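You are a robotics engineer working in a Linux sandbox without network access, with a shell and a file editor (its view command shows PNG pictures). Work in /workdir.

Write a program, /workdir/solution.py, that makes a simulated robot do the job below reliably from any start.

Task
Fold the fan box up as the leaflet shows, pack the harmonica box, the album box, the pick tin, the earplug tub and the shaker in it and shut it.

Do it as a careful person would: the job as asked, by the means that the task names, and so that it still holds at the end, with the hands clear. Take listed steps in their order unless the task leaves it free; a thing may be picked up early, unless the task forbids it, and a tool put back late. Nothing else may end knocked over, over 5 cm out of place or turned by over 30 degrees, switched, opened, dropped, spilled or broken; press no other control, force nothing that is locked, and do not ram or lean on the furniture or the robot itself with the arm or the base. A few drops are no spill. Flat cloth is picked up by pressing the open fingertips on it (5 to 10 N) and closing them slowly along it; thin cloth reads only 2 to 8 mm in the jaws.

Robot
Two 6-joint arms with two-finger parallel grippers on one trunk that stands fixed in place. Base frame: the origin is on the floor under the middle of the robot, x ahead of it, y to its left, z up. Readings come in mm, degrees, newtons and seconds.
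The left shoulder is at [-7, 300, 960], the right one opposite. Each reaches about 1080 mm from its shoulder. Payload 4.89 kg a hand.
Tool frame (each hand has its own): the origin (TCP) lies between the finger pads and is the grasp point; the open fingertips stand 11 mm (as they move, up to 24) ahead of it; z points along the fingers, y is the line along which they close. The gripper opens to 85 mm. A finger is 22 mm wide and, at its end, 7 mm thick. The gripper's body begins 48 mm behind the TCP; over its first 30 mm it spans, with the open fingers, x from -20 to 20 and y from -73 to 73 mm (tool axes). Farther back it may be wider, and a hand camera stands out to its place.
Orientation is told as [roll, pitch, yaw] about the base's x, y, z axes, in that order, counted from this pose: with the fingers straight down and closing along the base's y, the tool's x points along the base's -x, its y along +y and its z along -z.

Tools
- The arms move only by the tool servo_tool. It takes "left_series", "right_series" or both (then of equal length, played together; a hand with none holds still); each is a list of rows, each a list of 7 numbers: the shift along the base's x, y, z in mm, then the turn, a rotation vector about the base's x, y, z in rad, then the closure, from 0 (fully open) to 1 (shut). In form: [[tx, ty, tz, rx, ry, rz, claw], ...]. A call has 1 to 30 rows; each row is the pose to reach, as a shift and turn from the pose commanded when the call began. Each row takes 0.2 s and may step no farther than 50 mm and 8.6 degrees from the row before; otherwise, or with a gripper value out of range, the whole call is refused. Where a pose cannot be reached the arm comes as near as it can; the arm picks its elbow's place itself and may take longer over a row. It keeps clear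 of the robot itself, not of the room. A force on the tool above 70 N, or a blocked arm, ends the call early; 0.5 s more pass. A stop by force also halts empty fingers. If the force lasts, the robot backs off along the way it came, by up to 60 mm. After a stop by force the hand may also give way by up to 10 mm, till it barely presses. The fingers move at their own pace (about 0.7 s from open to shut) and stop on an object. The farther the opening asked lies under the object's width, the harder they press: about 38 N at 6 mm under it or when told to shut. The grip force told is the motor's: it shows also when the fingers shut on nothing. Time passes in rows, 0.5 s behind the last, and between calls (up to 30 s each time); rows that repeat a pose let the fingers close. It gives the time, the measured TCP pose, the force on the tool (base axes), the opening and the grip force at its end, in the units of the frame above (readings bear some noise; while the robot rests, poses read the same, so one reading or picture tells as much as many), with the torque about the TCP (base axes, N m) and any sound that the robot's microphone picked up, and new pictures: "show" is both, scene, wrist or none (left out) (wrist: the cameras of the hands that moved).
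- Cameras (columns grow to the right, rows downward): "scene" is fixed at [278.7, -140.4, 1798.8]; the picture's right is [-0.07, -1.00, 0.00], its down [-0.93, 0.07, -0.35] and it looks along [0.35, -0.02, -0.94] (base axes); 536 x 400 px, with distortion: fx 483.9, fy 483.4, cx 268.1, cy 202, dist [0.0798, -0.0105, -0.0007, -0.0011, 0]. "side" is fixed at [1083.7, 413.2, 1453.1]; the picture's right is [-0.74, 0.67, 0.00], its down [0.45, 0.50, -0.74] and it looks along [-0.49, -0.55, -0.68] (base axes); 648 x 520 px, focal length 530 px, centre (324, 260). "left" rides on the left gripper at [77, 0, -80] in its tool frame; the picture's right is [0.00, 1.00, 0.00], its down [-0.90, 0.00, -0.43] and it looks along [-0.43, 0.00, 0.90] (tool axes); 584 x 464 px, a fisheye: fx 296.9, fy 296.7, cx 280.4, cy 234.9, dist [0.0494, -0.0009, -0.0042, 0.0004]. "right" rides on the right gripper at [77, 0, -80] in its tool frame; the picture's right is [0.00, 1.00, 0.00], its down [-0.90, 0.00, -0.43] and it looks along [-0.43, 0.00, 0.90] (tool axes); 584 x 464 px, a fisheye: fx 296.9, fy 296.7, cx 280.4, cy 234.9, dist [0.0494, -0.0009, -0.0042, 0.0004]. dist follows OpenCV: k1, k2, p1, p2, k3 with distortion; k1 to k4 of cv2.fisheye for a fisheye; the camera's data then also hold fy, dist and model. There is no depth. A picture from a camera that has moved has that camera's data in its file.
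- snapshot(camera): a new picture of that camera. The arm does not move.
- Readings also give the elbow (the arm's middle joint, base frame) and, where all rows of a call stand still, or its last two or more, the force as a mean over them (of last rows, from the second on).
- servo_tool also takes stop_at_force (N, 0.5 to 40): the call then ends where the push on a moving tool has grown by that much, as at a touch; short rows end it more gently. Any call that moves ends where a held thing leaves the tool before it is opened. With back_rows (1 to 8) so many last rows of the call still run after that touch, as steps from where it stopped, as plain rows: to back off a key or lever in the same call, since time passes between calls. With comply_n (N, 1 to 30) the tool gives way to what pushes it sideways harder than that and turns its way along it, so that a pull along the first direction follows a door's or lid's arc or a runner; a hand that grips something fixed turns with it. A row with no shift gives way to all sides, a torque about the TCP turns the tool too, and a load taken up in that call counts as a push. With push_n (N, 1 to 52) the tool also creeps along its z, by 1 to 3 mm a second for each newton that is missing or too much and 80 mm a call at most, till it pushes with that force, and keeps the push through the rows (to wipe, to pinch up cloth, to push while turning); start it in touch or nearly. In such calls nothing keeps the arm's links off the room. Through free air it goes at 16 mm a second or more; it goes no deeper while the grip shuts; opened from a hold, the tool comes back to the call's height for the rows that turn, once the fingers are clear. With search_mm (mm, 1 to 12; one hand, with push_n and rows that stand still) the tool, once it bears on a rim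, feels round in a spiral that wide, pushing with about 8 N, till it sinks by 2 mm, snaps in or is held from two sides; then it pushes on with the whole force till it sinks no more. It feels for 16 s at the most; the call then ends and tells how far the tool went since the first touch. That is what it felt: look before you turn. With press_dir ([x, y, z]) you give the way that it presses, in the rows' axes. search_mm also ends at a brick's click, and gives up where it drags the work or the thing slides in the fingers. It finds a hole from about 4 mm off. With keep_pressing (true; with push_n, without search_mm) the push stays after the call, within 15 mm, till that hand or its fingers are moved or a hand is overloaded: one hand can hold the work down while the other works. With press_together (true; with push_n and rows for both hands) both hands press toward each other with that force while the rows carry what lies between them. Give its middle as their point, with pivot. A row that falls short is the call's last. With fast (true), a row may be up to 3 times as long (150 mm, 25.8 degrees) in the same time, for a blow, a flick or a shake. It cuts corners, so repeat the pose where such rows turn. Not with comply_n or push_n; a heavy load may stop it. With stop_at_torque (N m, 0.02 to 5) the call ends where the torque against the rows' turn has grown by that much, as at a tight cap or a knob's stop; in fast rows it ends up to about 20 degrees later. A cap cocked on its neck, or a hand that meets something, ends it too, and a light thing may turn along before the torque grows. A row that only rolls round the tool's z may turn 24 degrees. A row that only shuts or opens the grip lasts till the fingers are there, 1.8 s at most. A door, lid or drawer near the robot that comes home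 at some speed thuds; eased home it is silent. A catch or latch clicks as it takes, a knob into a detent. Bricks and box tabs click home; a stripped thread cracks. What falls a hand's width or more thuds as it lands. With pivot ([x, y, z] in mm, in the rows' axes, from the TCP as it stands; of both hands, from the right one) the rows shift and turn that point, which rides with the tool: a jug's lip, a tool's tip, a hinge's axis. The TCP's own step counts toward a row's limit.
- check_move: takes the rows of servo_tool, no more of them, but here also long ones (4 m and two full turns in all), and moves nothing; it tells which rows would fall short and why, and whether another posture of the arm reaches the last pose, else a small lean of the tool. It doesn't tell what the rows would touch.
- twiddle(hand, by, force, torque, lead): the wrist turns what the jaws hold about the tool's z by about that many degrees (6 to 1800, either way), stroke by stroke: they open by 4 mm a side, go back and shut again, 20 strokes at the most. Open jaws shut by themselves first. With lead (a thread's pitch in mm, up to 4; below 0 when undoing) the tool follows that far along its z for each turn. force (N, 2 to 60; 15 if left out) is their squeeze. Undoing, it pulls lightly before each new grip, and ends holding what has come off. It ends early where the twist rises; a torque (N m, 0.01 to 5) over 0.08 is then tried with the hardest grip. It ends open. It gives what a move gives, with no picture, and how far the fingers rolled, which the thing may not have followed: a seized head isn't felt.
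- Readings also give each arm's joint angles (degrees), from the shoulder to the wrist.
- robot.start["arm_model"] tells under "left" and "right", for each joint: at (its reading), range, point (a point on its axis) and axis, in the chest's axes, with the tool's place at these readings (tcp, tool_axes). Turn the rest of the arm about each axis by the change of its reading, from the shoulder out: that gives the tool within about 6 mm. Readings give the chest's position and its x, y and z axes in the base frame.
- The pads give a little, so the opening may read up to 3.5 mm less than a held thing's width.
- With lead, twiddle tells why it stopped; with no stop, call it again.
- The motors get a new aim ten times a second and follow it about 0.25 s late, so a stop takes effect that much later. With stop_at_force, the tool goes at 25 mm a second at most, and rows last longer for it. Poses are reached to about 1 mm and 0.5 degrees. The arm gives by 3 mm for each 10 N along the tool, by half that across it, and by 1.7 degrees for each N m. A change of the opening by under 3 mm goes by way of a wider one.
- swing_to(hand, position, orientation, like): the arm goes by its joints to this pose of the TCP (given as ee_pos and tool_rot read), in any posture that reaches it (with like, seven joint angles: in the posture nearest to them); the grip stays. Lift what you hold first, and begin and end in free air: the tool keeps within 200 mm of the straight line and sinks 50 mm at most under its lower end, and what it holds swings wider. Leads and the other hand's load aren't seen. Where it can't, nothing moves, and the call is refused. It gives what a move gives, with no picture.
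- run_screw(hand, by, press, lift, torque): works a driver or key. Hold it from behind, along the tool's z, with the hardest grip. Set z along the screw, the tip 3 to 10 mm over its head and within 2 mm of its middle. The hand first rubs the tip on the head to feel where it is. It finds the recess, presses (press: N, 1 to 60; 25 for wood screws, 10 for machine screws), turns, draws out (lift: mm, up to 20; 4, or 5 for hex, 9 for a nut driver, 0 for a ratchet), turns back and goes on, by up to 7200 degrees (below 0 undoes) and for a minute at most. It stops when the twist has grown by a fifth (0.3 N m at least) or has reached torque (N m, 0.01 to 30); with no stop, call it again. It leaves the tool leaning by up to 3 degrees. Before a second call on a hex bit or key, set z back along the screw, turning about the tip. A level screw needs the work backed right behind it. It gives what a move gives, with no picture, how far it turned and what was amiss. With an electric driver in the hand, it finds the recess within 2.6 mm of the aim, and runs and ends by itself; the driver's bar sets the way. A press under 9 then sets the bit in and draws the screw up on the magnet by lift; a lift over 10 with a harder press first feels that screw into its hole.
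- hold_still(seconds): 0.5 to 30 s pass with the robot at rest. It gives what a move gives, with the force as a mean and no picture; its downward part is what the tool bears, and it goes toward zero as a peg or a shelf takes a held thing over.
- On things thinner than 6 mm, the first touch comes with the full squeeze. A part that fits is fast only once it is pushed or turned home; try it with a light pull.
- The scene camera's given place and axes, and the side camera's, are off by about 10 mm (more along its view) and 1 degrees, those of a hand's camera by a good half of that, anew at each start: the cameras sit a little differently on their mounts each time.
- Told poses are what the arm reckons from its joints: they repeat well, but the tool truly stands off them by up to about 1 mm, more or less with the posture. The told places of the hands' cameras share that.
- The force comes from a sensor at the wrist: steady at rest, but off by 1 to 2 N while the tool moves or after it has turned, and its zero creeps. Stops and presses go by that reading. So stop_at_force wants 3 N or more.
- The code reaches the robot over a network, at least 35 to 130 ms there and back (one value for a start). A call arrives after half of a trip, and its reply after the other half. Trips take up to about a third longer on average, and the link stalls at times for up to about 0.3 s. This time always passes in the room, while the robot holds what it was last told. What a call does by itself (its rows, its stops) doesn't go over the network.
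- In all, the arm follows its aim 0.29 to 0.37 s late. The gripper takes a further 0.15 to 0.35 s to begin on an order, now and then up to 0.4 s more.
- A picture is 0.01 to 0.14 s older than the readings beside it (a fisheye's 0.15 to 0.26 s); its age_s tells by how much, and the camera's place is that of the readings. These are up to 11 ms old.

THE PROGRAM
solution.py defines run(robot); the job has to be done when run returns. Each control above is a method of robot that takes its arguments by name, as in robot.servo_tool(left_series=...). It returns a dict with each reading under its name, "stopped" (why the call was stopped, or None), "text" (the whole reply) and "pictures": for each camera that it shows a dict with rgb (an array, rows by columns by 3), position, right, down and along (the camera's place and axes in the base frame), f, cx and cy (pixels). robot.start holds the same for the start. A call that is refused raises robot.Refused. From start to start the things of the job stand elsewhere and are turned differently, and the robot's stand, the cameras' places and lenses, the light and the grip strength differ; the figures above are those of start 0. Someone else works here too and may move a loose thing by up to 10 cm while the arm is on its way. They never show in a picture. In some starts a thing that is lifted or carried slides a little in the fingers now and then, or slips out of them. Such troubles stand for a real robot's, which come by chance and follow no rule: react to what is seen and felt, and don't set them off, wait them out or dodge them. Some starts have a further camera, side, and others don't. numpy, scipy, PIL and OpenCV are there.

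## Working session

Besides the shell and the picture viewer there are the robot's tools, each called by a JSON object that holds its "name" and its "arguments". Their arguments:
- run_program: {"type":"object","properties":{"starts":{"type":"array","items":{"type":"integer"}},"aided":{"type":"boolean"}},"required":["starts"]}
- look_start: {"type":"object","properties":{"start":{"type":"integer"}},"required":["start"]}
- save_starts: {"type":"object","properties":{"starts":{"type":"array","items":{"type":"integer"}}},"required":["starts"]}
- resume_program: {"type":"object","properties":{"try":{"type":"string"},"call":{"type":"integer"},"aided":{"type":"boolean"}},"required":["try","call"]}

Start 0 reads:
time_s: 0.0
left_ee_pos: [559.7, -14.3, 972.4]
left_tool_rot: [0.0, 0.1, 0.0]
left_contact_force: [0.0, 0.0, 0.0]
left_moment: [0.0, 0.0, 0.0]
left_finger_gap: 85.2
left_gripper_force: 0.0
left_joint angles: [29.3, 24.9, 0.0, 84.6, 109.5, 89.9, 29.3]
left_elbow: [213.0, 326.1, 1345.2]
right_ee_pos: [333.1, -451.7, 1018.9]
right_tool_rot: [-0.1, -0.1, 0.0]
right_contact_force: [0.0, 0.0, 0.0]
right_moment: [0.0, 0.0, 0.0]
right_finger_gap: 85.2
right_gripper_force: 0.1
right_joint angles: [-35.7, -36.0, 0.0, 132.3, 96.5, 90.0, -35.7]
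right_elbow: [-138.9, -267.9, 1304.1]
chest position: [-0.2, -0.1, 960.0]
chest axes: [[1.0, -0.0002, 0.0], [0.0002, 1.0, 0.0], [0.0, 0.0, 1.0]]
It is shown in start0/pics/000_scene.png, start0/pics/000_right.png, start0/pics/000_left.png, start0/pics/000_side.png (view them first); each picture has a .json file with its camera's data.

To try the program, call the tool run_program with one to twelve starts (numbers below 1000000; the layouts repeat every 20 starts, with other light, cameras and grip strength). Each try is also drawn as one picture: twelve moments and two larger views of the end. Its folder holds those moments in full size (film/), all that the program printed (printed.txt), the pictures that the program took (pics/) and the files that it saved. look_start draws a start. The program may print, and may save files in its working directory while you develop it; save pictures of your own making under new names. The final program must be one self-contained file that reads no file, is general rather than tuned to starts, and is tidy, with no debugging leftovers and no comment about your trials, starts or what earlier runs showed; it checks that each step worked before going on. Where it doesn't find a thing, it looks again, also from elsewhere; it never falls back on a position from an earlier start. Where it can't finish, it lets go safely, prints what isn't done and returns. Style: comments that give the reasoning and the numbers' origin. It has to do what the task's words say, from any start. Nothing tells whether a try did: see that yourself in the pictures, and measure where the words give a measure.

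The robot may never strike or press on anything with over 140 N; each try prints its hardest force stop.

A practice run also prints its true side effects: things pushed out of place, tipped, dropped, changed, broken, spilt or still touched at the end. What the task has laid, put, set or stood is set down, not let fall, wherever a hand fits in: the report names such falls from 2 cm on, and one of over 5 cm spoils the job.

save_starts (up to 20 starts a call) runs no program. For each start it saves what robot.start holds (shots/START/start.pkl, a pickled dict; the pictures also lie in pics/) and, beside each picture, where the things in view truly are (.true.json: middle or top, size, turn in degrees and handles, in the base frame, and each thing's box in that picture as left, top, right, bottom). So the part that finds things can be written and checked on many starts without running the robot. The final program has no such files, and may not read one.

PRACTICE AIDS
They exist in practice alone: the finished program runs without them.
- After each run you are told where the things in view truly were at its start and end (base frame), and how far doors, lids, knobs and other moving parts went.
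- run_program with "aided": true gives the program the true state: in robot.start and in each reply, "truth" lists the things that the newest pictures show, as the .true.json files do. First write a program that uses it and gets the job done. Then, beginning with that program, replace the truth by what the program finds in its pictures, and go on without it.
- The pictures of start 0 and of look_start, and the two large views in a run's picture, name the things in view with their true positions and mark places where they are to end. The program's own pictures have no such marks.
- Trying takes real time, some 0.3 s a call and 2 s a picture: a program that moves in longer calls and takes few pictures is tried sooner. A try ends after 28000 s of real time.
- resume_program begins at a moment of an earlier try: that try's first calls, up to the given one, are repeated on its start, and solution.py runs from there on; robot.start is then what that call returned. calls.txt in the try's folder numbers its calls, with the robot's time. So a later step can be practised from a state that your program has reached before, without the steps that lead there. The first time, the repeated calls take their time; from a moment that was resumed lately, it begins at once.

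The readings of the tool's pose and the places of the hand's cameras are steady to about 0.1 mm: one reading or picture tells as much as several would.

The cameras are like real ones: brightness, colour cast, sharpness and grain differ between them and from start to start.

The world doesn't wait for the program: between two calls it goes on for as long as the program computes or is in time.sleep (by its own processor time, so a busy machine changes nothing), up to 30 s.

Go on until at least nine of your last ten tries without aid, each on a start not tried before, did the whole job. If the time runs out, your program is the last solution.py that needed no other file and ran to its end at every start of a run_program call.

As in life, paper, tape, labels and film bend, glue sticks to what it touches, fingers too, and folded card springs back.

```bash
cd /workdir && ls -laR . | head -50 && cat start0/pics/*.json; nproc; free -g; python3 -c "import cv2, scipy, numpy; print(cv2.__version__, scipy.__version__, numpy.__version__)"; pip list 2>/dev/null
```

```text
.:
total 16
drwxr-xr-x  4 agent agent 4096 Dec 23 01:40 .
drwxr-xr-x 22 root  root  4096 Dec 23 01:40 ..
drwxr-xr-x  2 agent agent 4096 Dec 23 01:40 pics
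drwxr-xr-x  3 agent agent 4096 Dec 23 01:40 start0

./pics:
total 8
drwxr-xr-x 2 agent agent 4096 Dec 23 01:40 .
drwxr-xr-x 4 agent agent 4096 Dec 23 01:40 ..

./start0:
total 12
drwxr-xr-x 3 agent agent 4096 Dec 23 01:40 .
drwxr-xr-x 4 agent agent 4096 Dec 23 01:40 ..
drwxr-xr-x 2 agent agent 4096 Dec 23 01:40 pics

./start0/pics:
total 1468
drwxr-xr-x 2 agent agent   4096 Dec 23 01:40 .
drwxr-xr-x 3 agent agent   4096 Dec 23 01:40 ..
-rw-r--r-- 1 agent agent    272 Jan  1  1970 000_left.json
-rw-r--r-- 1 agent agent 418213 Jan  1  1970 000_left.png
-rw-r--r-- 1 agent agent    273 Jan  1  1970 000_right.json
-rw-r--r-- 1 agent agent 316544 Jan  1  1970 000_right.png
-rw-r--r-- 1 agent agent    278 Jan  1  1970 000_scene.json
-rw-r--r-- 1 agent agent 286761 Jan  1  1970 000_scene.png
-rw-r--r-- 1 agent agent    195 Jan  1  1970 000_side.json
-rw-r--r-- 1 agent agent 444410 Jan  1  1970 000_side.png
{"position": [483.4, -14.9, 1052.4], "right": [-0.0011, 1.0, -0.0009], "down": [0.9035, 0.0014, 0.4285], "along": [0.4285, -0.0004, -0.9035], "f": 296.9, "cx": 280.4, "cy": 234.9, "fy": 296.7, "dist": [0.0494, -0.0009, -0.0042, 0.0004], "model": "fisheye", "age_s": 0.213}{"position": [256.4, -450.6, 1099.2], "right": [-0.0005, 1.0, -0.0021], "down": [0.9024, 0.0014, 0.4308], "along": [0.4308, -0.0017, -0.9024], "f": 296.9, "cx": 280.4, "cy": 234.9, "fy": 296.7, "dist": [0.0494, -0.0009, -0.0042, 0.0004], "model": "fisheye", "age_s": 0.213}{"position": [278.7, -140.4, 1798.8], "right": [-0.0699, -0.9976, 0.0], "down": [-0.9335, 0.0654, -0.3527], "along": [0.3518, -0.0246, -0.9357], "f": 483.9, "cx": 268.1, "cy": 202.0, "fy": 483.4, "dist": [0.0798, -0.0105, -0.0007, -0.0011, 0], "model": "radial", "age_s": 0.041}{"position": [1083.7, 413.2, 1453.1], "right": [-0.7415, 0.6709, 0.0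], "down": [0.4529, 0.5005, -0.7378], "along": [-0.495, -0.5471, -0.675], "f": 529.6, "cx": 324.0, "cy": 260.0, "age_s": 0.025}2
               total        used        free      shared  buff/cache   available
Mem:               3           0           3           0           0           3
Swap:              0           0           0
4.12.0 1.16.1 2.3.5
```

View /workdir/start0/pics/000_scene.png

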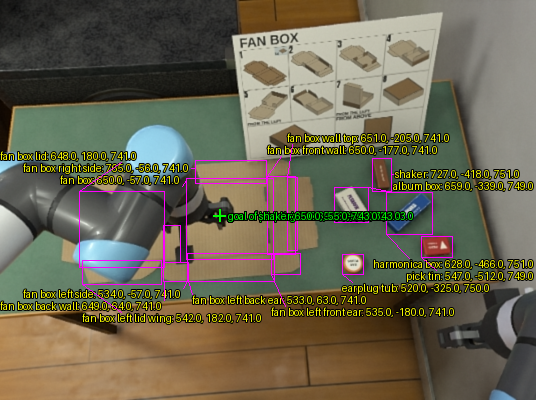

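View /workdir/start0/pics/000_right.png

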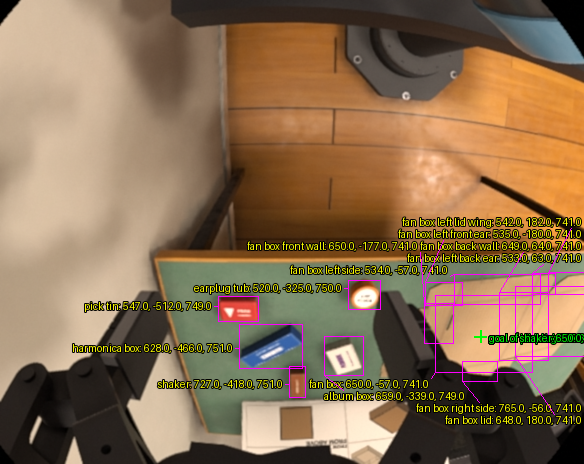

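View /workdir/start0/pics/000_left.png

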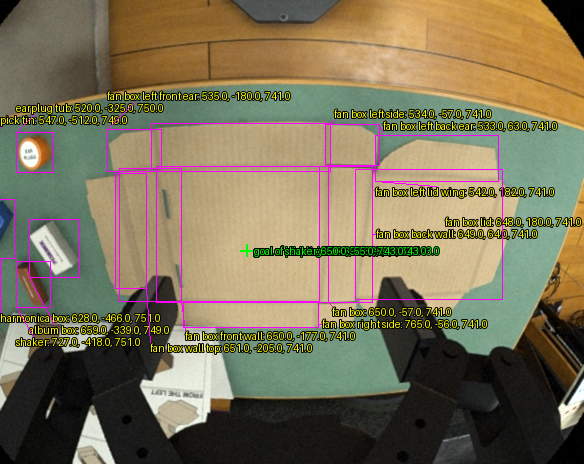

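View /workdir/start0/pics/000_side.png

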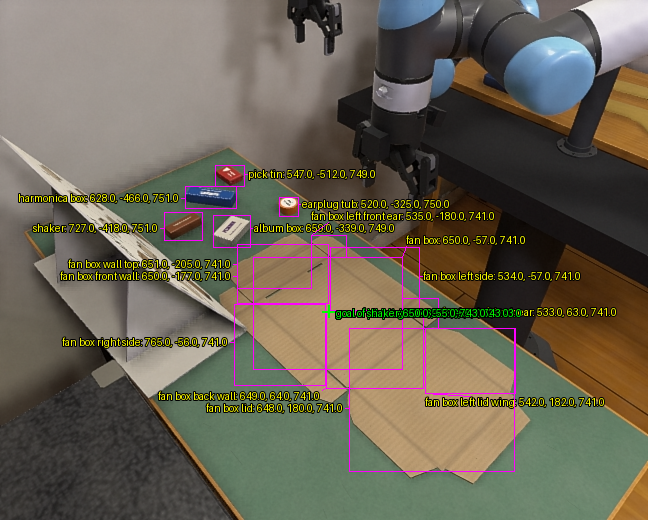

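{"name": "save_starts", "arguments": {"starts": [0,1,2,3,4,5,6,7,8,9,10,11,12,13,14,15,16,17,18,19]}}

```text
shots/0: start.pkl, pics/000_scene.true.json, pics/000_right.true.json, pics/000_left.true.json, pics/000_side.true.json
shots/1: start.pkl, pics/000_scene.true.json, pics/000_right.true.json, pics/000_left.true.json, pics/000_side.true.json
shots/2: start.pkl, pics/000_scene.true.json, pics/000_right.true.json, pics/000_left.true.json, pics/000_side.true.json
shots/3: start.pkl, pics/000_scene.true.json, pics/000_right.true.json, pics/000_left.true.json, pics/000_side.true.json
shots/4: start.pkl, pics/000_scene.true.json, pics/000_right.true.json, pics/000_left.true.json, pics/000_side.true.json
shots/5: start.pkl, pics/000_scene.true.json, pics/000_right.true.json, pics/000_left.true.json, pics/000_side.true.json
shots/6: start.pkl, pics/000_scene.true.json, pics/000_right.true.json, pics/000_left.true.json, pics/000_side.true.json
shots/7: start.pkl, pics/000_scene.true.json, pics/000_right.true.json, pics/000_left.true.json, pics/000_side.true.json
shots/8: start.pkl, pics/000_scene.true.json, pics/000_right.true.json, pics/000_left.true.json, pics/000_side.true.json
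shots/9: start.pkl, pics/000_scene.true.json, pics/000_right.true.json, pics/000_left.true.json, pics/000_side.true.json
shots/10: start.pkl, pics/000_scene.true.json, pics/000_right.true.json, pics/000_left.true.json, pics/000_side.true.json
shots/11: start.pkl, pics/000_scene.true.json, pics/000_right.true.json, pics/000_left.true.json, pics/000_side.true.json
shots/12: start.pkl, pics/000_scene.true.json, pics/000_right.true.json, pics/000_left.true.json, pics/000_side.true.json
shots/13: start.pkl, pics/000_scene.true.json, pics/000_right.true.json, pics/000_left.true.json, pics/000_side.true.json
shots/14: start.pkl, pics/000_scene.true.json, pics/000_right.true.json, pics/000_left.true.json, pics/000_side.true.json
shots/15: start.pkl, pics/000_scene.true.json, pics/000_right.true.json, pics/000_left.true.json, pics/000_side.true.json
shots/16: start.pkl, pics/000_scene.true.json, pics/000_right.true.json, pics/000_left.true.json, pics/000_side.true.json
shots/17: start.pkl, pics/000_scene.true.json, pics/000_right.true.json, pics/000_left.true.json, pics/000_side.true.json
shots/18: start.pkl, pics/000_scene.true.json, pics/000_right.true.json, pics/000_left.true.json, pics/000_side.true.json
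shots/19: start.pkl, pics/000_scene.true.json, pics/000_right.true.json, pics/000_left.true.json, pics/000_side.true.json
```

```bash
cd /workdir && ls shots/0/pics shots/1/pics; cat shots/0/pics/000_side.true.json; echo; python3 -c "
import pickle
s=pickle.load(open('shots/0/start.pkl','rb'))
for k,v in s.items():
    if k!='pictures': print(k, v)
for k,v in s['pictures'].items(): print(k,{a:(b if a!='rgb' else b.shape) for a,b in v.items()})
"
```

```text
shots/0/pics:
000_left.json
000_left.png
000_left.true.json
000_right.json
000_right.png
000_right.true.json
000_scene.json
000_scene.png
000_scene.true.json
000_side.json
000_side.png
000_side.true.json

shots/1/pics:
000_left.json
000_left.png
000_left.true.json
000_right.json
000_right.png
000_right.true.json
000_scene.json
000_scene.png
000_scene.true.json
000_side.json
000_side.png
000_side.true.json
{"time_s": 0.0, "things": [{"name": "fan box", "centre": [650.0, -57.0, 741.0], "size": [183.0, 193.0, 3.0], "yaw": 0.0, "tilt": 0, "foot_top_z": [740.0, 743.0], "box": [253, 257, 402, 369]}, {"name": "harmonica box", "centre": [628.0, -466.0, 751.0], "size": [106.0, 31.0, 23.0], "yaw": -53.0, "tilt": 0, "foot_top_z": [740.0, 763.0], "box": [185, 186, 236, 208]}, {"name": "fan box inside", "top": [650.0, -55.0, 743.0], "size": [156.0, 156.0], "yaw": 0.0}, {"name": "album box", "centre": [659.0, -339.0, 749.0], "size": [70.0, 45.0, 18.0], "yaw": -157.0, "tilt": 0, "foot_top_z": [740.0, 758.0], "box": [213, 215, 250, 247]}, {"name": "pick tin", "centre": [547.0, -512.0, 749.0], "size": [58.0, 40.0, 18.0], "yaw": 91.0, "tilt": 0, "foot_top_z": [740.0, 758.0], "box": [215, 165, 244, 186]}, {"name": "earplug tub", "centre": [520.0, -325.0, 750.0], "size": [42.0, 42.0, 21.0], "yaw": 88.0, "tilt": 0, "foot_top_z": [740.0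, 761.0], "box": [279, 197, 298, 216]}, {"name": "shaker", "centre": [727.0, -418.0, 751.0], "size": [75.0, 28.0, 22.0], "yaw": 2.0, "tilt": 0, "foot_top_z": [740.0, 762.0], "box": [164, 212, 202, 240]}, {"name": "fan box left side", "centre": [534.0, -57.0, 741.0], "moves": "turns", "axis": [-0.01, 1.0, 0.0], "pivot": [558.0, -57.0, 741.0], "now": 0.0, "shut_open": [90.0, 0.0], "box": [330, 247, 419, 310]}, {"name": "fan box left back ear", "centre": [533.0, 63.0, 741.0], "handles": [[543.0, 83.0, 741.0]], "moves": "turns", "axis": [1.0, 0.01, 0.0], "pivot": [533.0, 36.0, 741.0], "now": 0.0, "shut_open": [90.0, 0.0], "box": [402, 298, 438, 328]}, {"name": "fan box back wall", "centre": [649.0, 64.0, 741.0], "moves": "turns", "axis": [1.0, 0.01, 0.0], "pivot": [649.0, 40.0, 741.0], "now": 0.0, "shut_open": [90.0, 0.0], "box": [326, 312, 423, 388]}, {"name": "fan box left front ear", "centre": [535.0, -180.0, 741.0], "handles": [[545.0, -202.0, 741.0]], "moves": "turns", "axis": [-1.0, -0.01, 0.0], "pivot": [534.0, -151.0, 741.0], "now": -0.0, "shut_open": [90.0, 0.0], "box": [311, 235, 346, 257]}, {"name": "fan box front wall", "centre": [650.0, -177.0, 741.0], "moves": "turns", "axis": [-1.0, -0.01, 0.0], "pivot": [650.0, -153.0, 741.0], "now": -0.0, "shut_open": [90.0, 0.0], "box": [237, 244, 328, 303]}, {"name": "fan box left lid wing", "centre": [542.0, 182.0, 741.0], "handles": [[529.0, 193.0, 741.0]], "moves": "turns", "axis": [-0.01, 1.0, 0.0], "pivot": [561.0, 179.0, 741.0], "now": 0.0, "shut_open": [90.0, 0.0], "box": [425, 328, 515, 393]}, {"name": "fan box right side", "centre": [765.0, -56.0, 741.0], "moves": "turns", "axis": [0.01, -1.0, 0.0], "pivot": [741.0, -56.0, 741.0], "now": -0.0, "shut_open": [90.0, 0.0], "box": [234, 304, 325, 385]}, {"name": "fan box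 wall top", "centre": [651.0, -205.0, 741.0], "moves": "turns", "axis": [-1.0, -0.01, 0.0], "pivot": [651.0, -201.0, 741.0], "now": 0.0, "shut_open": [90.0, 0.0], "box": [237, 244, 311, 288]}, {"name": "fan box lid", "centre": [648.0, 180.0, 741.0], "moves": "turns", "axis": [1.0, 0.01, 0.0], "pivot": [649.0, 88.0, 741.0], "now": 0.0, "shut_open": [90.0, 0.0], "box": [349, 328, 514, 471]}]}
stopped None
text time_s: 0.0
left_ee_pos: [559.7, -14.3, 972.4]
left_tool_rot: [0.0, 0.1, 0.0]
left_contact_force: [0.0, 0.0, 0.0]
left_moment: [0.0, 0.0, 0.0]
left_finger_gap: 85.2
left_gripper_force: 0.0
left_joint angles: [29.3, 24.9, 0.0, 84.6, 109.5, 89.9, 29.3]
left_elbow: [213.0, 326.1, 1345.2]
right_ee_pos: [333.1, -451.7, 1018.9]
right_tool_rot: [-0.1, -0.1, 0.0]
right_contact_force: [0.0, 0.0, 0.0]
right_moment: [0.0, 0.0, 0.0]
right_finger_gap: 85.2
right_gripper_force: 0.1
right_joint angles: [-35.7, -36.0, 0.0, 132.3, 96.5, 90.0, -35.7]
right_elbow: [-138.9, -267.9, 1304.1]
chest position: [-0.2, -0.1, 960.0]
chest axes: [[1.0, -0.0002, 0.0], [0.0002, 1.0, 0.0], [0.0, 0.0, 1.0]]
time_s 0.0
left_ee_pos [559.7, -14.3, 972.4]
left_tool_rot [0.0, 0.1, 0.0]
left_contact_force [0.0, 0.0, 0.0]
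left_moment [0.0, 0.0, 0.0]
left_finger_gap 85.2
left_gripper_force 0.0
left_joint angles [29.3, 24.9, 0.0, 84.6, 109.5, 89.9, 29.3]
left_elbow [213.0, 326.1, 1345.2]
right_ee_pos [333.1, -451.7, 1018.9]
right_tool_rot [-0.1, -0.1, 0.0]
right_contact_force [0.0, 0.0, 0.0]
right_moment [0.0, 0.0, 0.0]
right_finger_gap 85.2
right_gripper_force 0.1
right_joint angles [-35.7, -36.0, 0.0, 132.3, 96.5, 90.0, -35.7]
right_elbow [-138.9, -267.9, 1304.1]
chest position [-0.2, -0.1, 960.0]
chest axes [[1.0, -0.0002, 0.0], [0.0002, 1.0, 0.0], [0.0, 0.0, 1.0]]
arm_model {'left': {'at': [29.28, 24.91, 0.0, 84.64, 109.52, 89.94, 29.3], 'range': [[-170.0, 170.0], [-95.0, 112.0], [0.0, 0.0], [2.0, 164.0], [-66.0, 273.0], [-170.0, 170.0], [-175.0, 175.0]], 'point': [[60.0, 420.0, 0.0], [-7.5, 299.6, 0.0], [-7.5, 299.6, 0.0], [212.7, 326.4, 385.5], [534.9, 145.7, 254.3], [472.8, 34.9, 254.3], [559.9, -14.1, 154.3]], 'axis': [[0.0, 0.0, -1.0], [0.4891, 0.8722, 0.0], [0.0, 0.0, 0.0], [0.4891, 0.8722, 0.0], [-0.4891, -0.8722, 0.0], [0.8722, -0.4891, -0.0005], [0.001, 0.0007, 1.0]], 'slides': [False, False, False, False, False, False, False], 'tcp': [559.8, -14.2, 12.2], 'tool_axes': [[-1.0, -0.0004, 0.001], [-0.0004, 1.0, -0.0007], [-0.001, -0.0007, -1.0]]}, 'right': {'at': [-35.68, -36.03, 0.0, 132.34, 96.46, 90.03, -35.67], 'range': [[-170.0, 170.0], [-95.0, 112.0], [0.0, 0.0], [2.0, 164.0], [-66.0, 273.0], [-170.0, 170.0], [-175.0, 175.0]], 'point': [[60.0, -420.0, 0.0], [140.5, -307.9, 0.0], [140.5, -307.9, 0.0], [-139.0, -268.5, 343.7], [177.5, -495.8, 300.6], [251.6, -392.6, 300.6], [333.0, -451.1, 200.9]], 'axis': [[0.0, 0.0, 1.0], [0.5833, 0.8122, 0.0], [0.0, 0.0, 0.0], [0.5833, 0.8122, 0.0], [-0.5833, -0.8122, 0.0], [-0.8122, 0.5833, -0.0026], [0.0018, -0.002, -1.0]], 'slides': [False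, False, False, False, False, False, False], 'tcp': [333.2, -451.4, 58.8], 'tool_axes': [[-1.0, 0.0002, -0.0018], [0.0002, 1.0, -0.002], [0.0018, -0.002, -1.0]]}}
scene {'position': array([ 278.7, -140.4, 1798.8]), 'right': array([-0.0699, -0.9976,  0.    ]), 'down': array([-0.9335,  0.0654, -0.3527]), 'along': array([ 0.3518, -0.0246, -0.9357]), 'f': 483.9, 'cx': 268.1, 'cy': 202.0, 'fy': 483.4, 'dist': array([ 0.0798, -0.0105, -0.0007, -0.0011,  0.    ]), 'model': 'radial', 'age_s': 0.041, 'rgb': (400, 536, 3)}
right {'position': array([ 256.4, -450.6, 1099.2]), 'right': array([-5.0e-04,  1.0e+00, -2.1e-03]), 'down': array([0.9024, 0.0014, 0.4308]), 'along': array([ 0.4308, -0.0017, -0.9024]), 'f': 296.9, 'cx': 280.4, 'cy': 234.9, 'fy': 296.7, 'dist': array([ 0.0494, -0.0009, -0.0042,  0.0004]), 'model': 'fisheye', 'age_s': 0.213, 'rgb': (464, 584, 3)}
left {'position': array([ 483.4,  -14.9, 1052.4]), 'right': array([-1.1e-03,  1.0e+00, -9.0e-04]), 'down': array([0.9035, 0.0014, 0.4285]), 'along': array([ 4.285e-01, -4.000e-04, -9.035e-01]), 'f': 296.9, 'cx': 280.4, 'cy': 234.9, 'fy': 296.7, 'dist': array([ 0.0494, -0.0009, -0.0042,  0.0004]), 'model': 'fisheye', 'age_s': 0.213, 'rgb': (464, 584, 3)}
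side {'position': array([1083.7,  413.2, 1453.1]), 'right': array([-0.7415,  0.6709,  0.    ]), 'down': array([ 0.4529,  0.5005, -0.7378]), 'along': array([-0.495 , -0.5471, -0.675 ]), 'f': 529.6, 'cx': 324.0, 'cy': 260.0, 'age_s': 0.025, 'rgb': (520, 648, 3)}
```

```bash
cd /workdir && mkdir -p view && python3 -c "
import cv2,numpy as np,pickle
ims=[]
for i in range(20):
    s=pickle.load(open(f'shots/{i}/start.pkl','rb'))
    im=s['pictures']['scene']['rgb'][:,:,::-1].copy()
    print(i,im.shape,[(k,v['rgb'].shape) for k,v in s['pictures'].items()], s['left_ee_pos'],s['right_ee_pos'], s['chest position'])
    im=cv2.resize(im,(480,360))
    cv2.putText(im,str(i),(10,30),0,1,(0,255,255),2)
    ims.append(im)
cv2.imwrite('view/all.png',np.vstack([np.hstack(ims[i*4:i*4+4]) for i in range(5)]))
"
```

```text
0 (400, 536, 3) [('scene', (400, 536, 3)), ('right', (464, 584, 3)), ('left', (464, 584, 3)), ('side', (520, 648, 3))] [559.7, -14.3, 972.4] [333.1, -451.7, 1018.9] [-0.2, -0.1, 960.0]
1 (400, 536, 3) [('scene', (400, 536, 3)), ('right', (464, 584, 3)), ('left', (464, 584, 3)), ('side', (520, 648, 3))] [559.5, -26.6, 1081.3] [350.6, -438.2, 1066.6] [-0.1, 0.0, 960.1]
2 (400, 536, 3) [('scene', (400, 536, 3)), ('right', (464, 584, 3)), ('left', (464, 584, 3)), ('side', (520, 648, 3))] [560.3, 4.3, 1036.9] [435.2, -433.0, 989.0] [-0.1, 0.1, 960.1]
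3 (400, 536, 3) [('scene', (400, 536, 3)), ('right', (464, 584, 3)), ('left', (464, 584, 3)), ('side', (520, 648, 3))] [559.9, 39.5, 1064.3] [408.4, -383.6, 1029.8] [0.1, 0.0, 959.8]
4 (400, 536, 3) [('scene', (400, 536, 3)), ('right', (464, 584, 3)), ('left', (464, 584, 3)), ('side', (520, 648, 3))] [559.9, -28.7, 1002.8] [474.3, -415.2, 1033.6] [-0.1, -0.1, 960.0]
5 (400, 536, 3) [('scene', (400, 536, 3)), ('right', (464, 584, 3)), ('left', (464, 584, 3)), ('side', (520, 648, 3))] [559.8, -22.3, 1000.8] [365.0, -472.1, 988.3] [-0.1, 0.0, 959.8]
6 (400, 536, 3) [('scene', (400, 536, 3)), ('right', (464, 584, 3)), ('left', (464, 584, 3)), ('side', (520, 648, 3))] [560.6, 19.8, 1038.6] [368.8, -422.0, 992.1] [-0.1, 0.2, 960.0]
7 (400, 536, 3) [('scene', (400, 536, 3)), ('right', (464, 584, 3)), ('left', (464, 584, 3)), ('side', (520, 648, 3))] [560.2, 20.6, 1045.1] [419.6, -371.1, 992.6] [0.1, 0.2, 960.0]
8 (400, 536, 3) [('scene', (400, 536, 3)), ('right', (464, 584, 3)), ('left', (464, 584, 3)), ('side', (520, 648, 3))] [613.0, 56.4, 982.5] [431.4, -358.2, 985.6] [0.1, -0.1, 960.0]
9 (400, 536, 3) [('scene', (400, 536, 3)), ('right', (464, 584, 3)), ('left', (464, 584, 3)), ('side', (520, 648, 3))] [558.6, -36.2, 996.6] [373.8, -495.8, 1033.5] [-0.1, -0.1, 960.0]
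10 (400, 536, 3) [('scene', (400, 536, 3)), ('right', (464, 584, 3)), ('left', (464, 584, 3)), ('side', (520, 648, 3))] [560.1, -16.1, 983.7] [504.2, -486.2, 1073.7] [0.0, 0.0, 960.1]
11 (400, 536, 3) [('scene', (400, 536, 3)), ('right', (464, 584, 3)), ('left', (464, 584, 3)), ('side', (520, 648, 3))] [634.3, 108.8, 973.5] [481.3, -413.8, 1074.1] [-0.0, -0.1, 960.2]
12 (400, 536, 3) [('scene', (400, 536, 3)), ('right', (464, 584, 3)), ('left', (464, 584, 3)), ('side', (520, 648, 3))] [553.9, 86.4, 1006.7] [614.2, -426.2, 1000.3] [0.0, -0.0, 960.0]
13 (400, 536, 3) [('scene', (400, 536, 3)), ('right', (464, 584, 3)), ('left', (464, 584, 3)), ('side', (520, 648, 3))] [465.3, -93.1, 1028.9] [418.7, -432.6, 981.8] [0.0, 0.0, 959.9]
14 (400, 536, 3) [('scene', (400, 536, 3)), ('right', (464, 584, 3)), ('left', (464, 584, 3)), ('side', (520, 648, 3))] [555.8, 68.4, 1061.9] [447.5, -337.8, 1019.9] [0.0, 0.0, 959.9]
15 (400, 536, 3) [('scene', (400, 536, 3)), ('right', (464, 584, 3)), ('left', (464, 584, 3)), ('side', (520, 648, 3))] [559.9, -18.6, 975.0] [457.5, -476.7, 1039.6] [0.0, -0.3, 960.0]
16 (400, 536, 3) [('scene', (400, 536, 3)), ('right', (464, 584, 3)), ('left', (464, 584, 3)), ('side', (520, 648, 3))] [558.5, 46.2, 1070.2] [440.1, -347.5, 1026.5] [0.0, -0.1, 960.2]
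17 (400, 536, 3) [('scene', (400, 536, 3)), ('right', (464, 584, 3)), ('left', (464, 584, 3)), ('side', (520, 648, 3))] [602.7, 113.1, 1018.7] [515.7, -387.3, 1002.1] [0.1, -0.1, 959.9]
18 (400, 536, 3) [('scene', (400, 536, 3)), ('right', (464, 584, 3)), ('left', (464, 584, 3)), ('side', (520, 648, 3))] [560.5, -4.9, 1043.3] [358.3, -430.6, 1072.1] [-0.1, 0.0, 960.0]
19 (400, 536, 3) [('scene', (400, 536, 3)), ('right', (464, 584, 3)), ('left', (464, 584, 3)), ('side', (520, 648, 3))] [557.7, 53.4, 1021.4] [440.5, -346.6, 1081.0] [-0.1, -0.0, 960.1]
```

View /workdir/view/all.png

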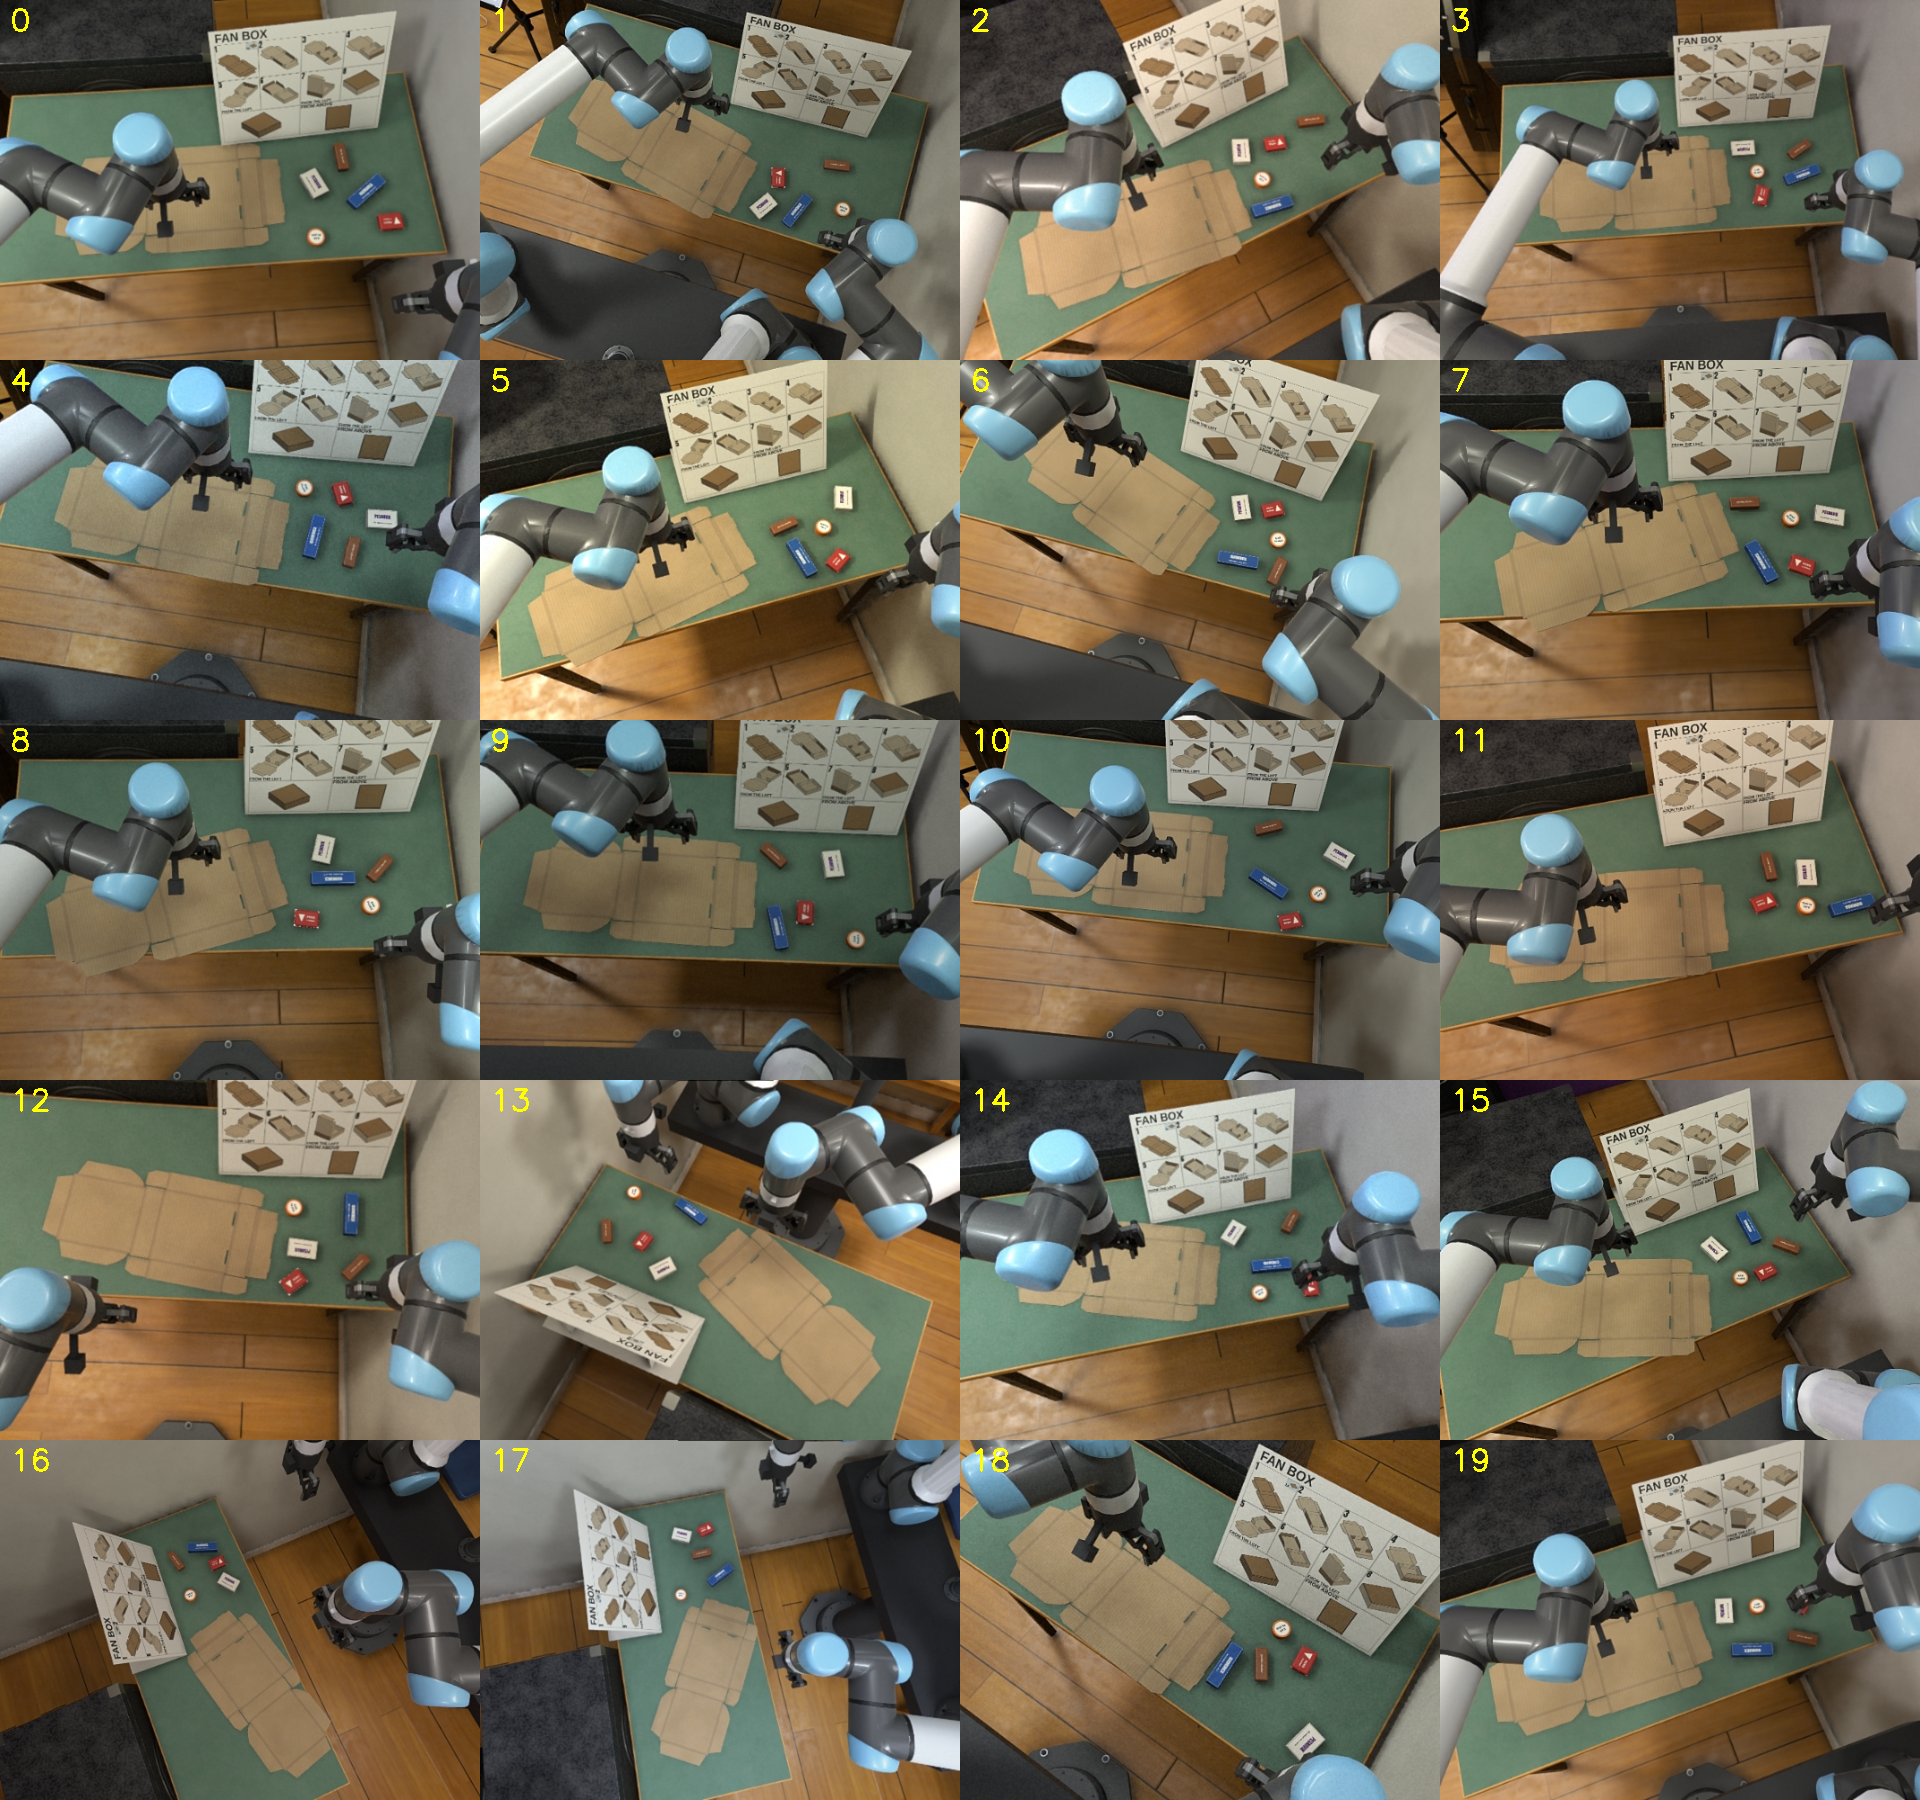

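```bash
cd /workdir && cat > tr.py <<'E'
import json,glob
def truth(i):
    d={}
    for f in glob.glob(f'shots/{i}/pics/*.true.json'):
        for t in json.load(open(f))['things']: d[t['name']]=t
    return d
E
python3 -c "
from tr import *
names=set()
for i in range(20):
    d=truth(i); names|=set(d)
    b=d['fan box']
    print(i,b['centre'],b['size'],b['yaw'],b['foot_top_z'],d['fan box inside']['size'])
    print('      ',[(n[:4],[int(x) for x in d[n]['centre'][:2]],[int(x) for x in d[n]['size']],int(d[n]['yaw'])) for n in ['harmonica box','album box','pick tin','earplug tub','shaker'] if n in d])
print(names)
"
```

```text
0 [650.0, -57.0, 741.0] [183.0, 193.0, 3.0] 0.0 [740.0, 743.0] [156.0, 156.0]
       [('harm', [628, -466], [106, 31, 23], -53), ('albu', [659, -339], [70, 45, 18], -157), ('pick', [547, -512], [58, 40, 18], 91), ('earp', [520, -325], [42, 42, 21], 88), ('shak', [727, -418], [75, 28, 22], 2)]
1 [506.0, 14.0, 741.0] [183.0, 193.0, 3.0] -12.0 [740.0, 743.0] [156.0, 156.0]
       [('harm', [446, -345], [106, 31, 23], -22), ('albu', [430, -249], [70, 45, 18], -33), ('pick', [523, -267], [58, 40, 18], -164), ('earp', [488, -469], [42, 42, 21], 88), ('shak', [608, -421], [75, 28, 22], 100)]
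2 [559.0, -60.0, 741.0] [183.0, 193.0, 3.0] -8.0 [740.0, 743.0] [156.0, 156.0]
       [('harm', [467, -313], [106, 31, 23], 81), ('albu', [645, -320], [70, 45, 18], -24), ('pick', [624, -416], [58, 40, 18], 73), ('earp', [544, -328], [42, 42, 21], 24), ('shak', [639, -542], [75, 28, 22], 71)]
3 [577.0, 20.0, 741.0] [183.0, 193.0, 3.0] 1.0 [740.0, 743.0] [156.0, 156.0]
       [('harm', [567, -400], [106, 31, 23], 107), ('albu', [662, -233], [70, 45, 18], 90), ('pick', [511, -273], [58, 40, 18], -18), ('earp', [584, -268], [42, 42, 21], -86), ('shak', [647, -404], [75, 28, 22], -58)]
4 [551.0, 7.0, 741.0] [183.0, 193.0, 3.0] -2.0 [740.0, 743.0] [156.0, 156.0]
       [('harm', [550, -263], [106, 31, 23], -7), ('albu', [619, -421], [70, 45, 18], -85), ('pick', [672, -320], [58, 40, 18], 22), ('earp', [670, -224], [42, 42, 21], -150), ('shak', [526, -356], [75, 28, 22], -8)]
5 [624.0, -41.0, 741.0] [183.0, 193.0, 3.0] 10.0 [740.0, 743.0] [156.0, 156.0]
       [('harm', [555, -365], [106, 31, 23], 11), ('albu', [691, -538], [70, 45, 18], -21), ('pick', [523, -454], [58, 40, 18], 122), ('earp', [621, -451], [42, 42, 21], 45), ('shak', [655, -353], [75, 28, 22], -80)]
6 [569.0, -2.0, 741.0] [183.0, 193.0, 3.0] -20.0 [740.0, 743.0] [156.0, 156.0]
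       [('harm', [488, -287], [106, 31, 23], -85), ('albu', [632, -262], [70, 45, 18], 22), ('pick', [650, -346], [58, 40, 18], 118), ('earp', [568, -378], [42, 42, 21], -68), ('shak', [486, -394], [75, 28, 22], -13)]
7 [634.0, -21.0, 741.0] [183.0, 193.0, 3.0] 16.0 [740.0, 743.0] [156.0, 156.0]
       [('harm', [571, -282], [106, 31, 23], 23), ('albu', [687, -465], [70, 45, 18], -104), ('pick', [559, -379], [58, 40, 18], -113), ('earp', [682, -368], [42, 42, 21], -139), ('shak', [730, -258], [75, 28, 22], -90)]
8 [614.0, 41.0, 741.0] [183.0, 193.0, 3.0] 14.0 [740.0, 743.0] [156.0, 156.0]
       [('harm', [640, -283], [106, 31, 23], 89), ('albu', [715, -264], [70, 45, 18], -15), ('pick', [541, -213], [58, 40, 18], -97), ('earp', [569, -369], [42, 42, 21], -158), ('shak', [664, -400], [75, 28, 22], 137)]
9 [541.0, -44.0, 741.0] [183.0, 193.0, 3.0] -2.0 [740.0, 743.0] [156.0, 156.0]
       [('harm', [447, -297], [106, 31, 23], 11), ('albu', [617, -437], [70, 45, 18], 7), ('pick', [487, -365], [58, 40, 18], -3), ('earp', [423, -482], [42, 42, 21], -5), ('shak', [636, -288], [75, 28, 22], -133)]
10 [634.0, 1.0, 741.0] [183.0, 193.0, 3.0] 1.0 [740.0, 743.0] [156.0, 156.0]
       [('harm', [597, -315], [106, 31, 23], -119), ('albu', [694, -497], [70, 45, 18], -117), ('pick', [502, -379], [58, 40, 18], 108), ('earp', [581, -446], [42, 42, 21], 134), ('shak', [755, -304], [75, 28, 22], 110)]
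11 [668.0, 19.0, 741.0] [183.0, 193.0, 3.0] -8.0 [740.0, 743.0] [156.0, 156.0]
       [('harm', [602, -483], [106, 31, 23], 93), ('albu', [708, -403], [70, 45, 18], -12), ('pick', [654, -278], [58, 40, 18], 100), ('earp', [622, -375], [42, 42, 21], 64), ('shak', [745, -316], [75, 28, 22], 178)]
12 [789.0, -48.0, 741.0] [183.0, 193.0, 3.0] -8.0 [740.0, 743.0] [156.0, 156.0]
       [('harm', [849, -438], [106, 31, 23], 178), ('albu', [754, -318], [70, 45, 18], 85), ('pick', [672, -298], [58, 40, 18], -51), ('earp', [858, -294], [42, 42, 21], -162), ('shak', [715, -450], [75, 28, 22], 136)]
13 [545.0, -38.0, 741.0] [183.0, 193.0, 3.0] -21.0 [740.0, 743.0] [156.0, 156.0]
       [('harm', [409, -348], [106, 31, 23], -104), ('albu', [612, -343], [70, 45, 18], -36), ('pick', [560, -439], [58, 40, 18], 171), ('earp', [427, -541], [42, 42, 21], -165), ('shak', [578, -554], [75, 28, 22], 31)]
14 [669.0, 19.0, 741.0] [183.0, 193.0, 3.0] -17.0 [740.0, 743.0] [156.0, 156.0]
       [('harm', [609, -318], [106, 31, 23], -95), ('albu', [726, -240], [70, 45, 18], -43), ('pick', [533, -405], [58, 40, 18], -6), ('earp', [536, -267], [42, 42, 21], 110), ('shak', [732, -410], [75, 28, 22], -40)]
15 [518.0, -50.0, 741.0] [183.0, 193.0, 3.0] -22.0 [740.0, 743.0] [156.0, 156.0]
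       [('harm', [613, -438], [106, 31, 23], -1), ('albu', [587, -314], [70, 45, 18], 19), ('pick', [466, -417], [58, 40, 18], -86), ('earp', [475, -342], [42, 42, 21], -111), ('shak', [515, -510], [75, 28, 22], 43)]
16 [782.0, 56.0, 741.0] [183.0, 193.0, 3.0] 14.0 [740.0, 743.0] [156.0, 156.0]
       [('harm', [741, -410], [106, 31, 23], 158), ('albu', [705, -249], [70, 45, 18], 127), ('pick', [715, -334], [58, 40, 18], 0), ('earp', [850, -258], [42, 42, 21], 2), ('shak', [849, -399], [75, 28, 22], -78)]
17 [800.0, 46.0, 741.0] [183.0, 193.0, 3.0] -29.0 [740.0, 743.0] [156.0, 156.0]
       [('harm', [707, -243], [106, 31, 23], -154), ('albu', [820, -428], [70, 45, 18], 155), ('pick', [725, -435], [58, 40, 18], 15), ('earp', [868, -197], [42, 42, 21], -21), ('shak', [759, -341], [75, 28, 22], -179)]
18 [556.0, -6.0, 741.0] [183.0, 193.0, 3.0] -3.0 [740.0, 743.0] [156.0, 156.0]
       [('harm', [551, -232], [106, 31, 23], -179), ('albu', [510, -461], [70, 45, 18], 166), ('pick', [662, -372], [58, 40, 18], -176), ('earp', [694, -292], [42, 42, 21], 152), ('shak', [599, -298], [75, 28, 22], -148)]
19 [566.0, 29.0, 741.0] [183.0, 193.0, 3.0] -2.0 [740.0, 743.0] [156.0, 156.0]
       [('harm', [457, -267], [106, 31, 23], 71), ('albu', [582, -239], [70, 45, 18], -18), ('pick', [531, -445], [58, 40, 18], 130), ('earp', [563, -327], [42, 42, 21], -104), ('shak', [441, -404], [75, 28, 22], 57)]
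{'fan box left back ear', 'album box', 'fan box wall top', 'fan box left lid wing', 'earplug tub', 'fan box inside', 'pick tin', 'shaker', 'fan box back wall', 'fan box right back ear', 'fan box inner wall', 'fan box right side', 'fan box lid', 'fan box left side', 'fan box right front ear', 'fan box left front ear', 'fan box right lid wing', 'fan box front wall', 'fan box', 'harmonica box'}
```

```bash
cd /workdir && python3 -c "
from tr import *
import numpy as np
from collections import defaultdict
acc=defaultdict(list)
for i in range(20):
    d=truth(i)
    b=d['fan box']; c=np.array(b['centre'])
    v=np.array(d['fan box lid']['centre'])-np.array(d['fan box front wall']['centre']) if 'fan box lid' in d else None
    if v is None: continue
    a=np.arctan2(v[1],v[0])-np.pi/2
    R=np.array([[np.cos(a),-np.sin(a),0],[np.sin(a),np.cos(a),0],[0,0,1]])
    for n,t in d.items():
        if 'pivot' in t:
            acc[n].append(np.r_[R.T@(t['centre']-c),R.T@(t['pivot']-c),R.T@t['axis'],t['shut_open'],t['now'], R.T@(t['handles'][0]-c) if 'handles' in t else [0,0,0]])
np.set_printoptions(precision=1,suppress=True,linewidth=200)
for n,v in acc.items(): print(n.ljust(26),len(v),np.mean(v,0),np.std(v,0).max())
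"
cat > lib0.py <<'E'
import numpy as np, cv2
from scipy.spatial.transform import Rotation as Rot
R0=np.diag([-1.,1,-1])
def R_of(rpy): return Rot.from_euler('xyz',rpy,degrees=True).as_matrix()@R0
def rpy_of(R): return Rot.from_matrix(R@R0.T).as_euler('xyz',degrees=True)
E
cat > solution.py <<'E'
import numpy as np, cv2, pickle
from scipy.spatial.transform import Rotation as Rot
R0=np.diag([-1.,1,-1])
def R_of(rpy): return Rot.from_euler('xyz',rpy,degrees=True).as_matrix()@R0
class A:
    def __init__(s,robot):
        s.r=robot; st=robot.start
        s.p={h:np.array(st[h+'_ee_pos']) for h in('left','right')}
        s.R={h:R_of(st[h+'_tool_rot']) for h in('left','right')}
    def go(s,h,p,R,c=0,show='none',**k):
        p=np.array(p,float)
        dp=p-s.p[h]; dr=Rot.from_matrix(R@s.R[h].T).as_rotvec()
        n=int(max(np.linalg.norm(dp)/35,np.degrees(np.linalg.norm(dr))/7))+1
        rows=[list(dp*i/n)+list(dr*i/n)+[c] for i in range(1,n+1)]
        rows+= [rows[-1]]*3
        o=s.r.servo_tool(**{h+'_series':rows},show=show,**k)
        s.p[h]=p;s.R[h]=R
        print(o['text'])
        return o
def run(robot):
    a=A(robot); P=[]
    a.go('left',[500,300,1000],R_of([0,0,0]))
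    for p,pitch in [([700,-330,1020],-30),([780,-200,990],-35),([780,-300,990],-35),([780,-400,990],-35),([780,-500,990],-35),([760,-200,920],-35),([760,-300,920],-35),([760,-400,920],-35),([760,-500,920],-35)]:
        o=a.go('right',p,R_of([0,pitch,0]),show='wrist'); P.append(o['pictures'])
    a.go('right',[500,-400,1000],R_of([0,0,0]))
    for p in [[690,0,950],[690,-170,850],[690,-50,850],[690,70,850],[690,200,850]]:
        o=a.go('left',p,R_of([0,25,0]),show='wrist'); P.append(o['pictures'])
    o=a.go('left',[750,100,950],R_of([0,0,45]),show='both'); P.append(o['pictures'])
    P.append(robot.snapshot(camera='side')['pictures'])
    o=a.go('left',[750,100,950],R_of([0,0,45]),c=1,show='both'); P.append(o['pictures'])
    P.append(robot.snapshot(camera='side')['pictures'])
    print(o.keys()); print(o.get('truth'))
    pickle.dump(P,open('P.pkl','wb'))
E
```

```text
fan box left side          7 [-115.9    0.3    0.   -91.7    0.1    0.    -0.     1.     0.    90.     0.     0.     0.     0.     0. ] 0.452462267928647
fan box left back ear      7 [-115.7  120.5    0.  -116.7   93.3    0.     1.     0.     0.    90.     0.     0.  -106.1  140.8    0. ] 0.538170039310963
fan box back wall          7 [ -0.2 120.7   0.   -0.3  96.9   0.    1.    0.    0.   90.    0.    0.    0.    0.    0. ] 0.4521444500868205
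fan box left front ear     4 [-115.7 -122.3    0.  -116.4  -93.1    0.    -1.    -0.     0.    90.     0.     0.  -106.  -144.8    0. ] 0.41084576039328286
fan box front wall         7 [  -0.2 -120.6    0.    -0.2  -96.5    0.    -1.    -0.     0.    90.     0.     0.     0.     0.     0. ] 0.43718321750607453
fan box left lid wing      5 [-105.8  239.6    0.   -87.   236.4    0.    -0.     1.     0.    90.     0.     0.  -119.1  250.4    0. ] 0.6446332299069425
fan box right side         5 [115.2   0.4   0.   91.2   0.2   0.    0.   -1.    0.   90.    0.    0.    0.    0.    0. ] 0.4474013605566989
fan box wall top           5 [   0.1 -148.     0.    -0.1 -144.4    0.    -1.    -0.     0.    90.     0.     0.     0.     0.     0. ] 0.3225576756981792
fan box lid                7 [ -0.2 236.5   0.   -0.  144.8   0.    1.    0.    0.   90.    0.    0.    0.    0.    0. ] 0.4116006932786395
fan box right back ear     4 [115.1 120.3   0.  116.   93.3   0.    1.   -0.    0.   90.    0.    0.  110.7 141.1   0. ] 0.5613261941254656
fan box inner wall         2 [   0.2 -174.8    0.    -0.2 -151.1    0.    -1.    -0.     0.    90.     0.     0.    -0.  -190.5    0. ] 0.4944312242722333
fan box right lid wing     1 [105.1 239.7   0.   86.4 236.1   0.   -0.   -1.    0.   90.    0.    0.  118.8 250.6   0. ] 0.0
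fan box right front ear    1 [ 115.5 -121.3    0.   115.9  -93.1    0.    -1.    -0.     0.    90.     0.     0.   111.1 -144.7    0. ] 0.0
```

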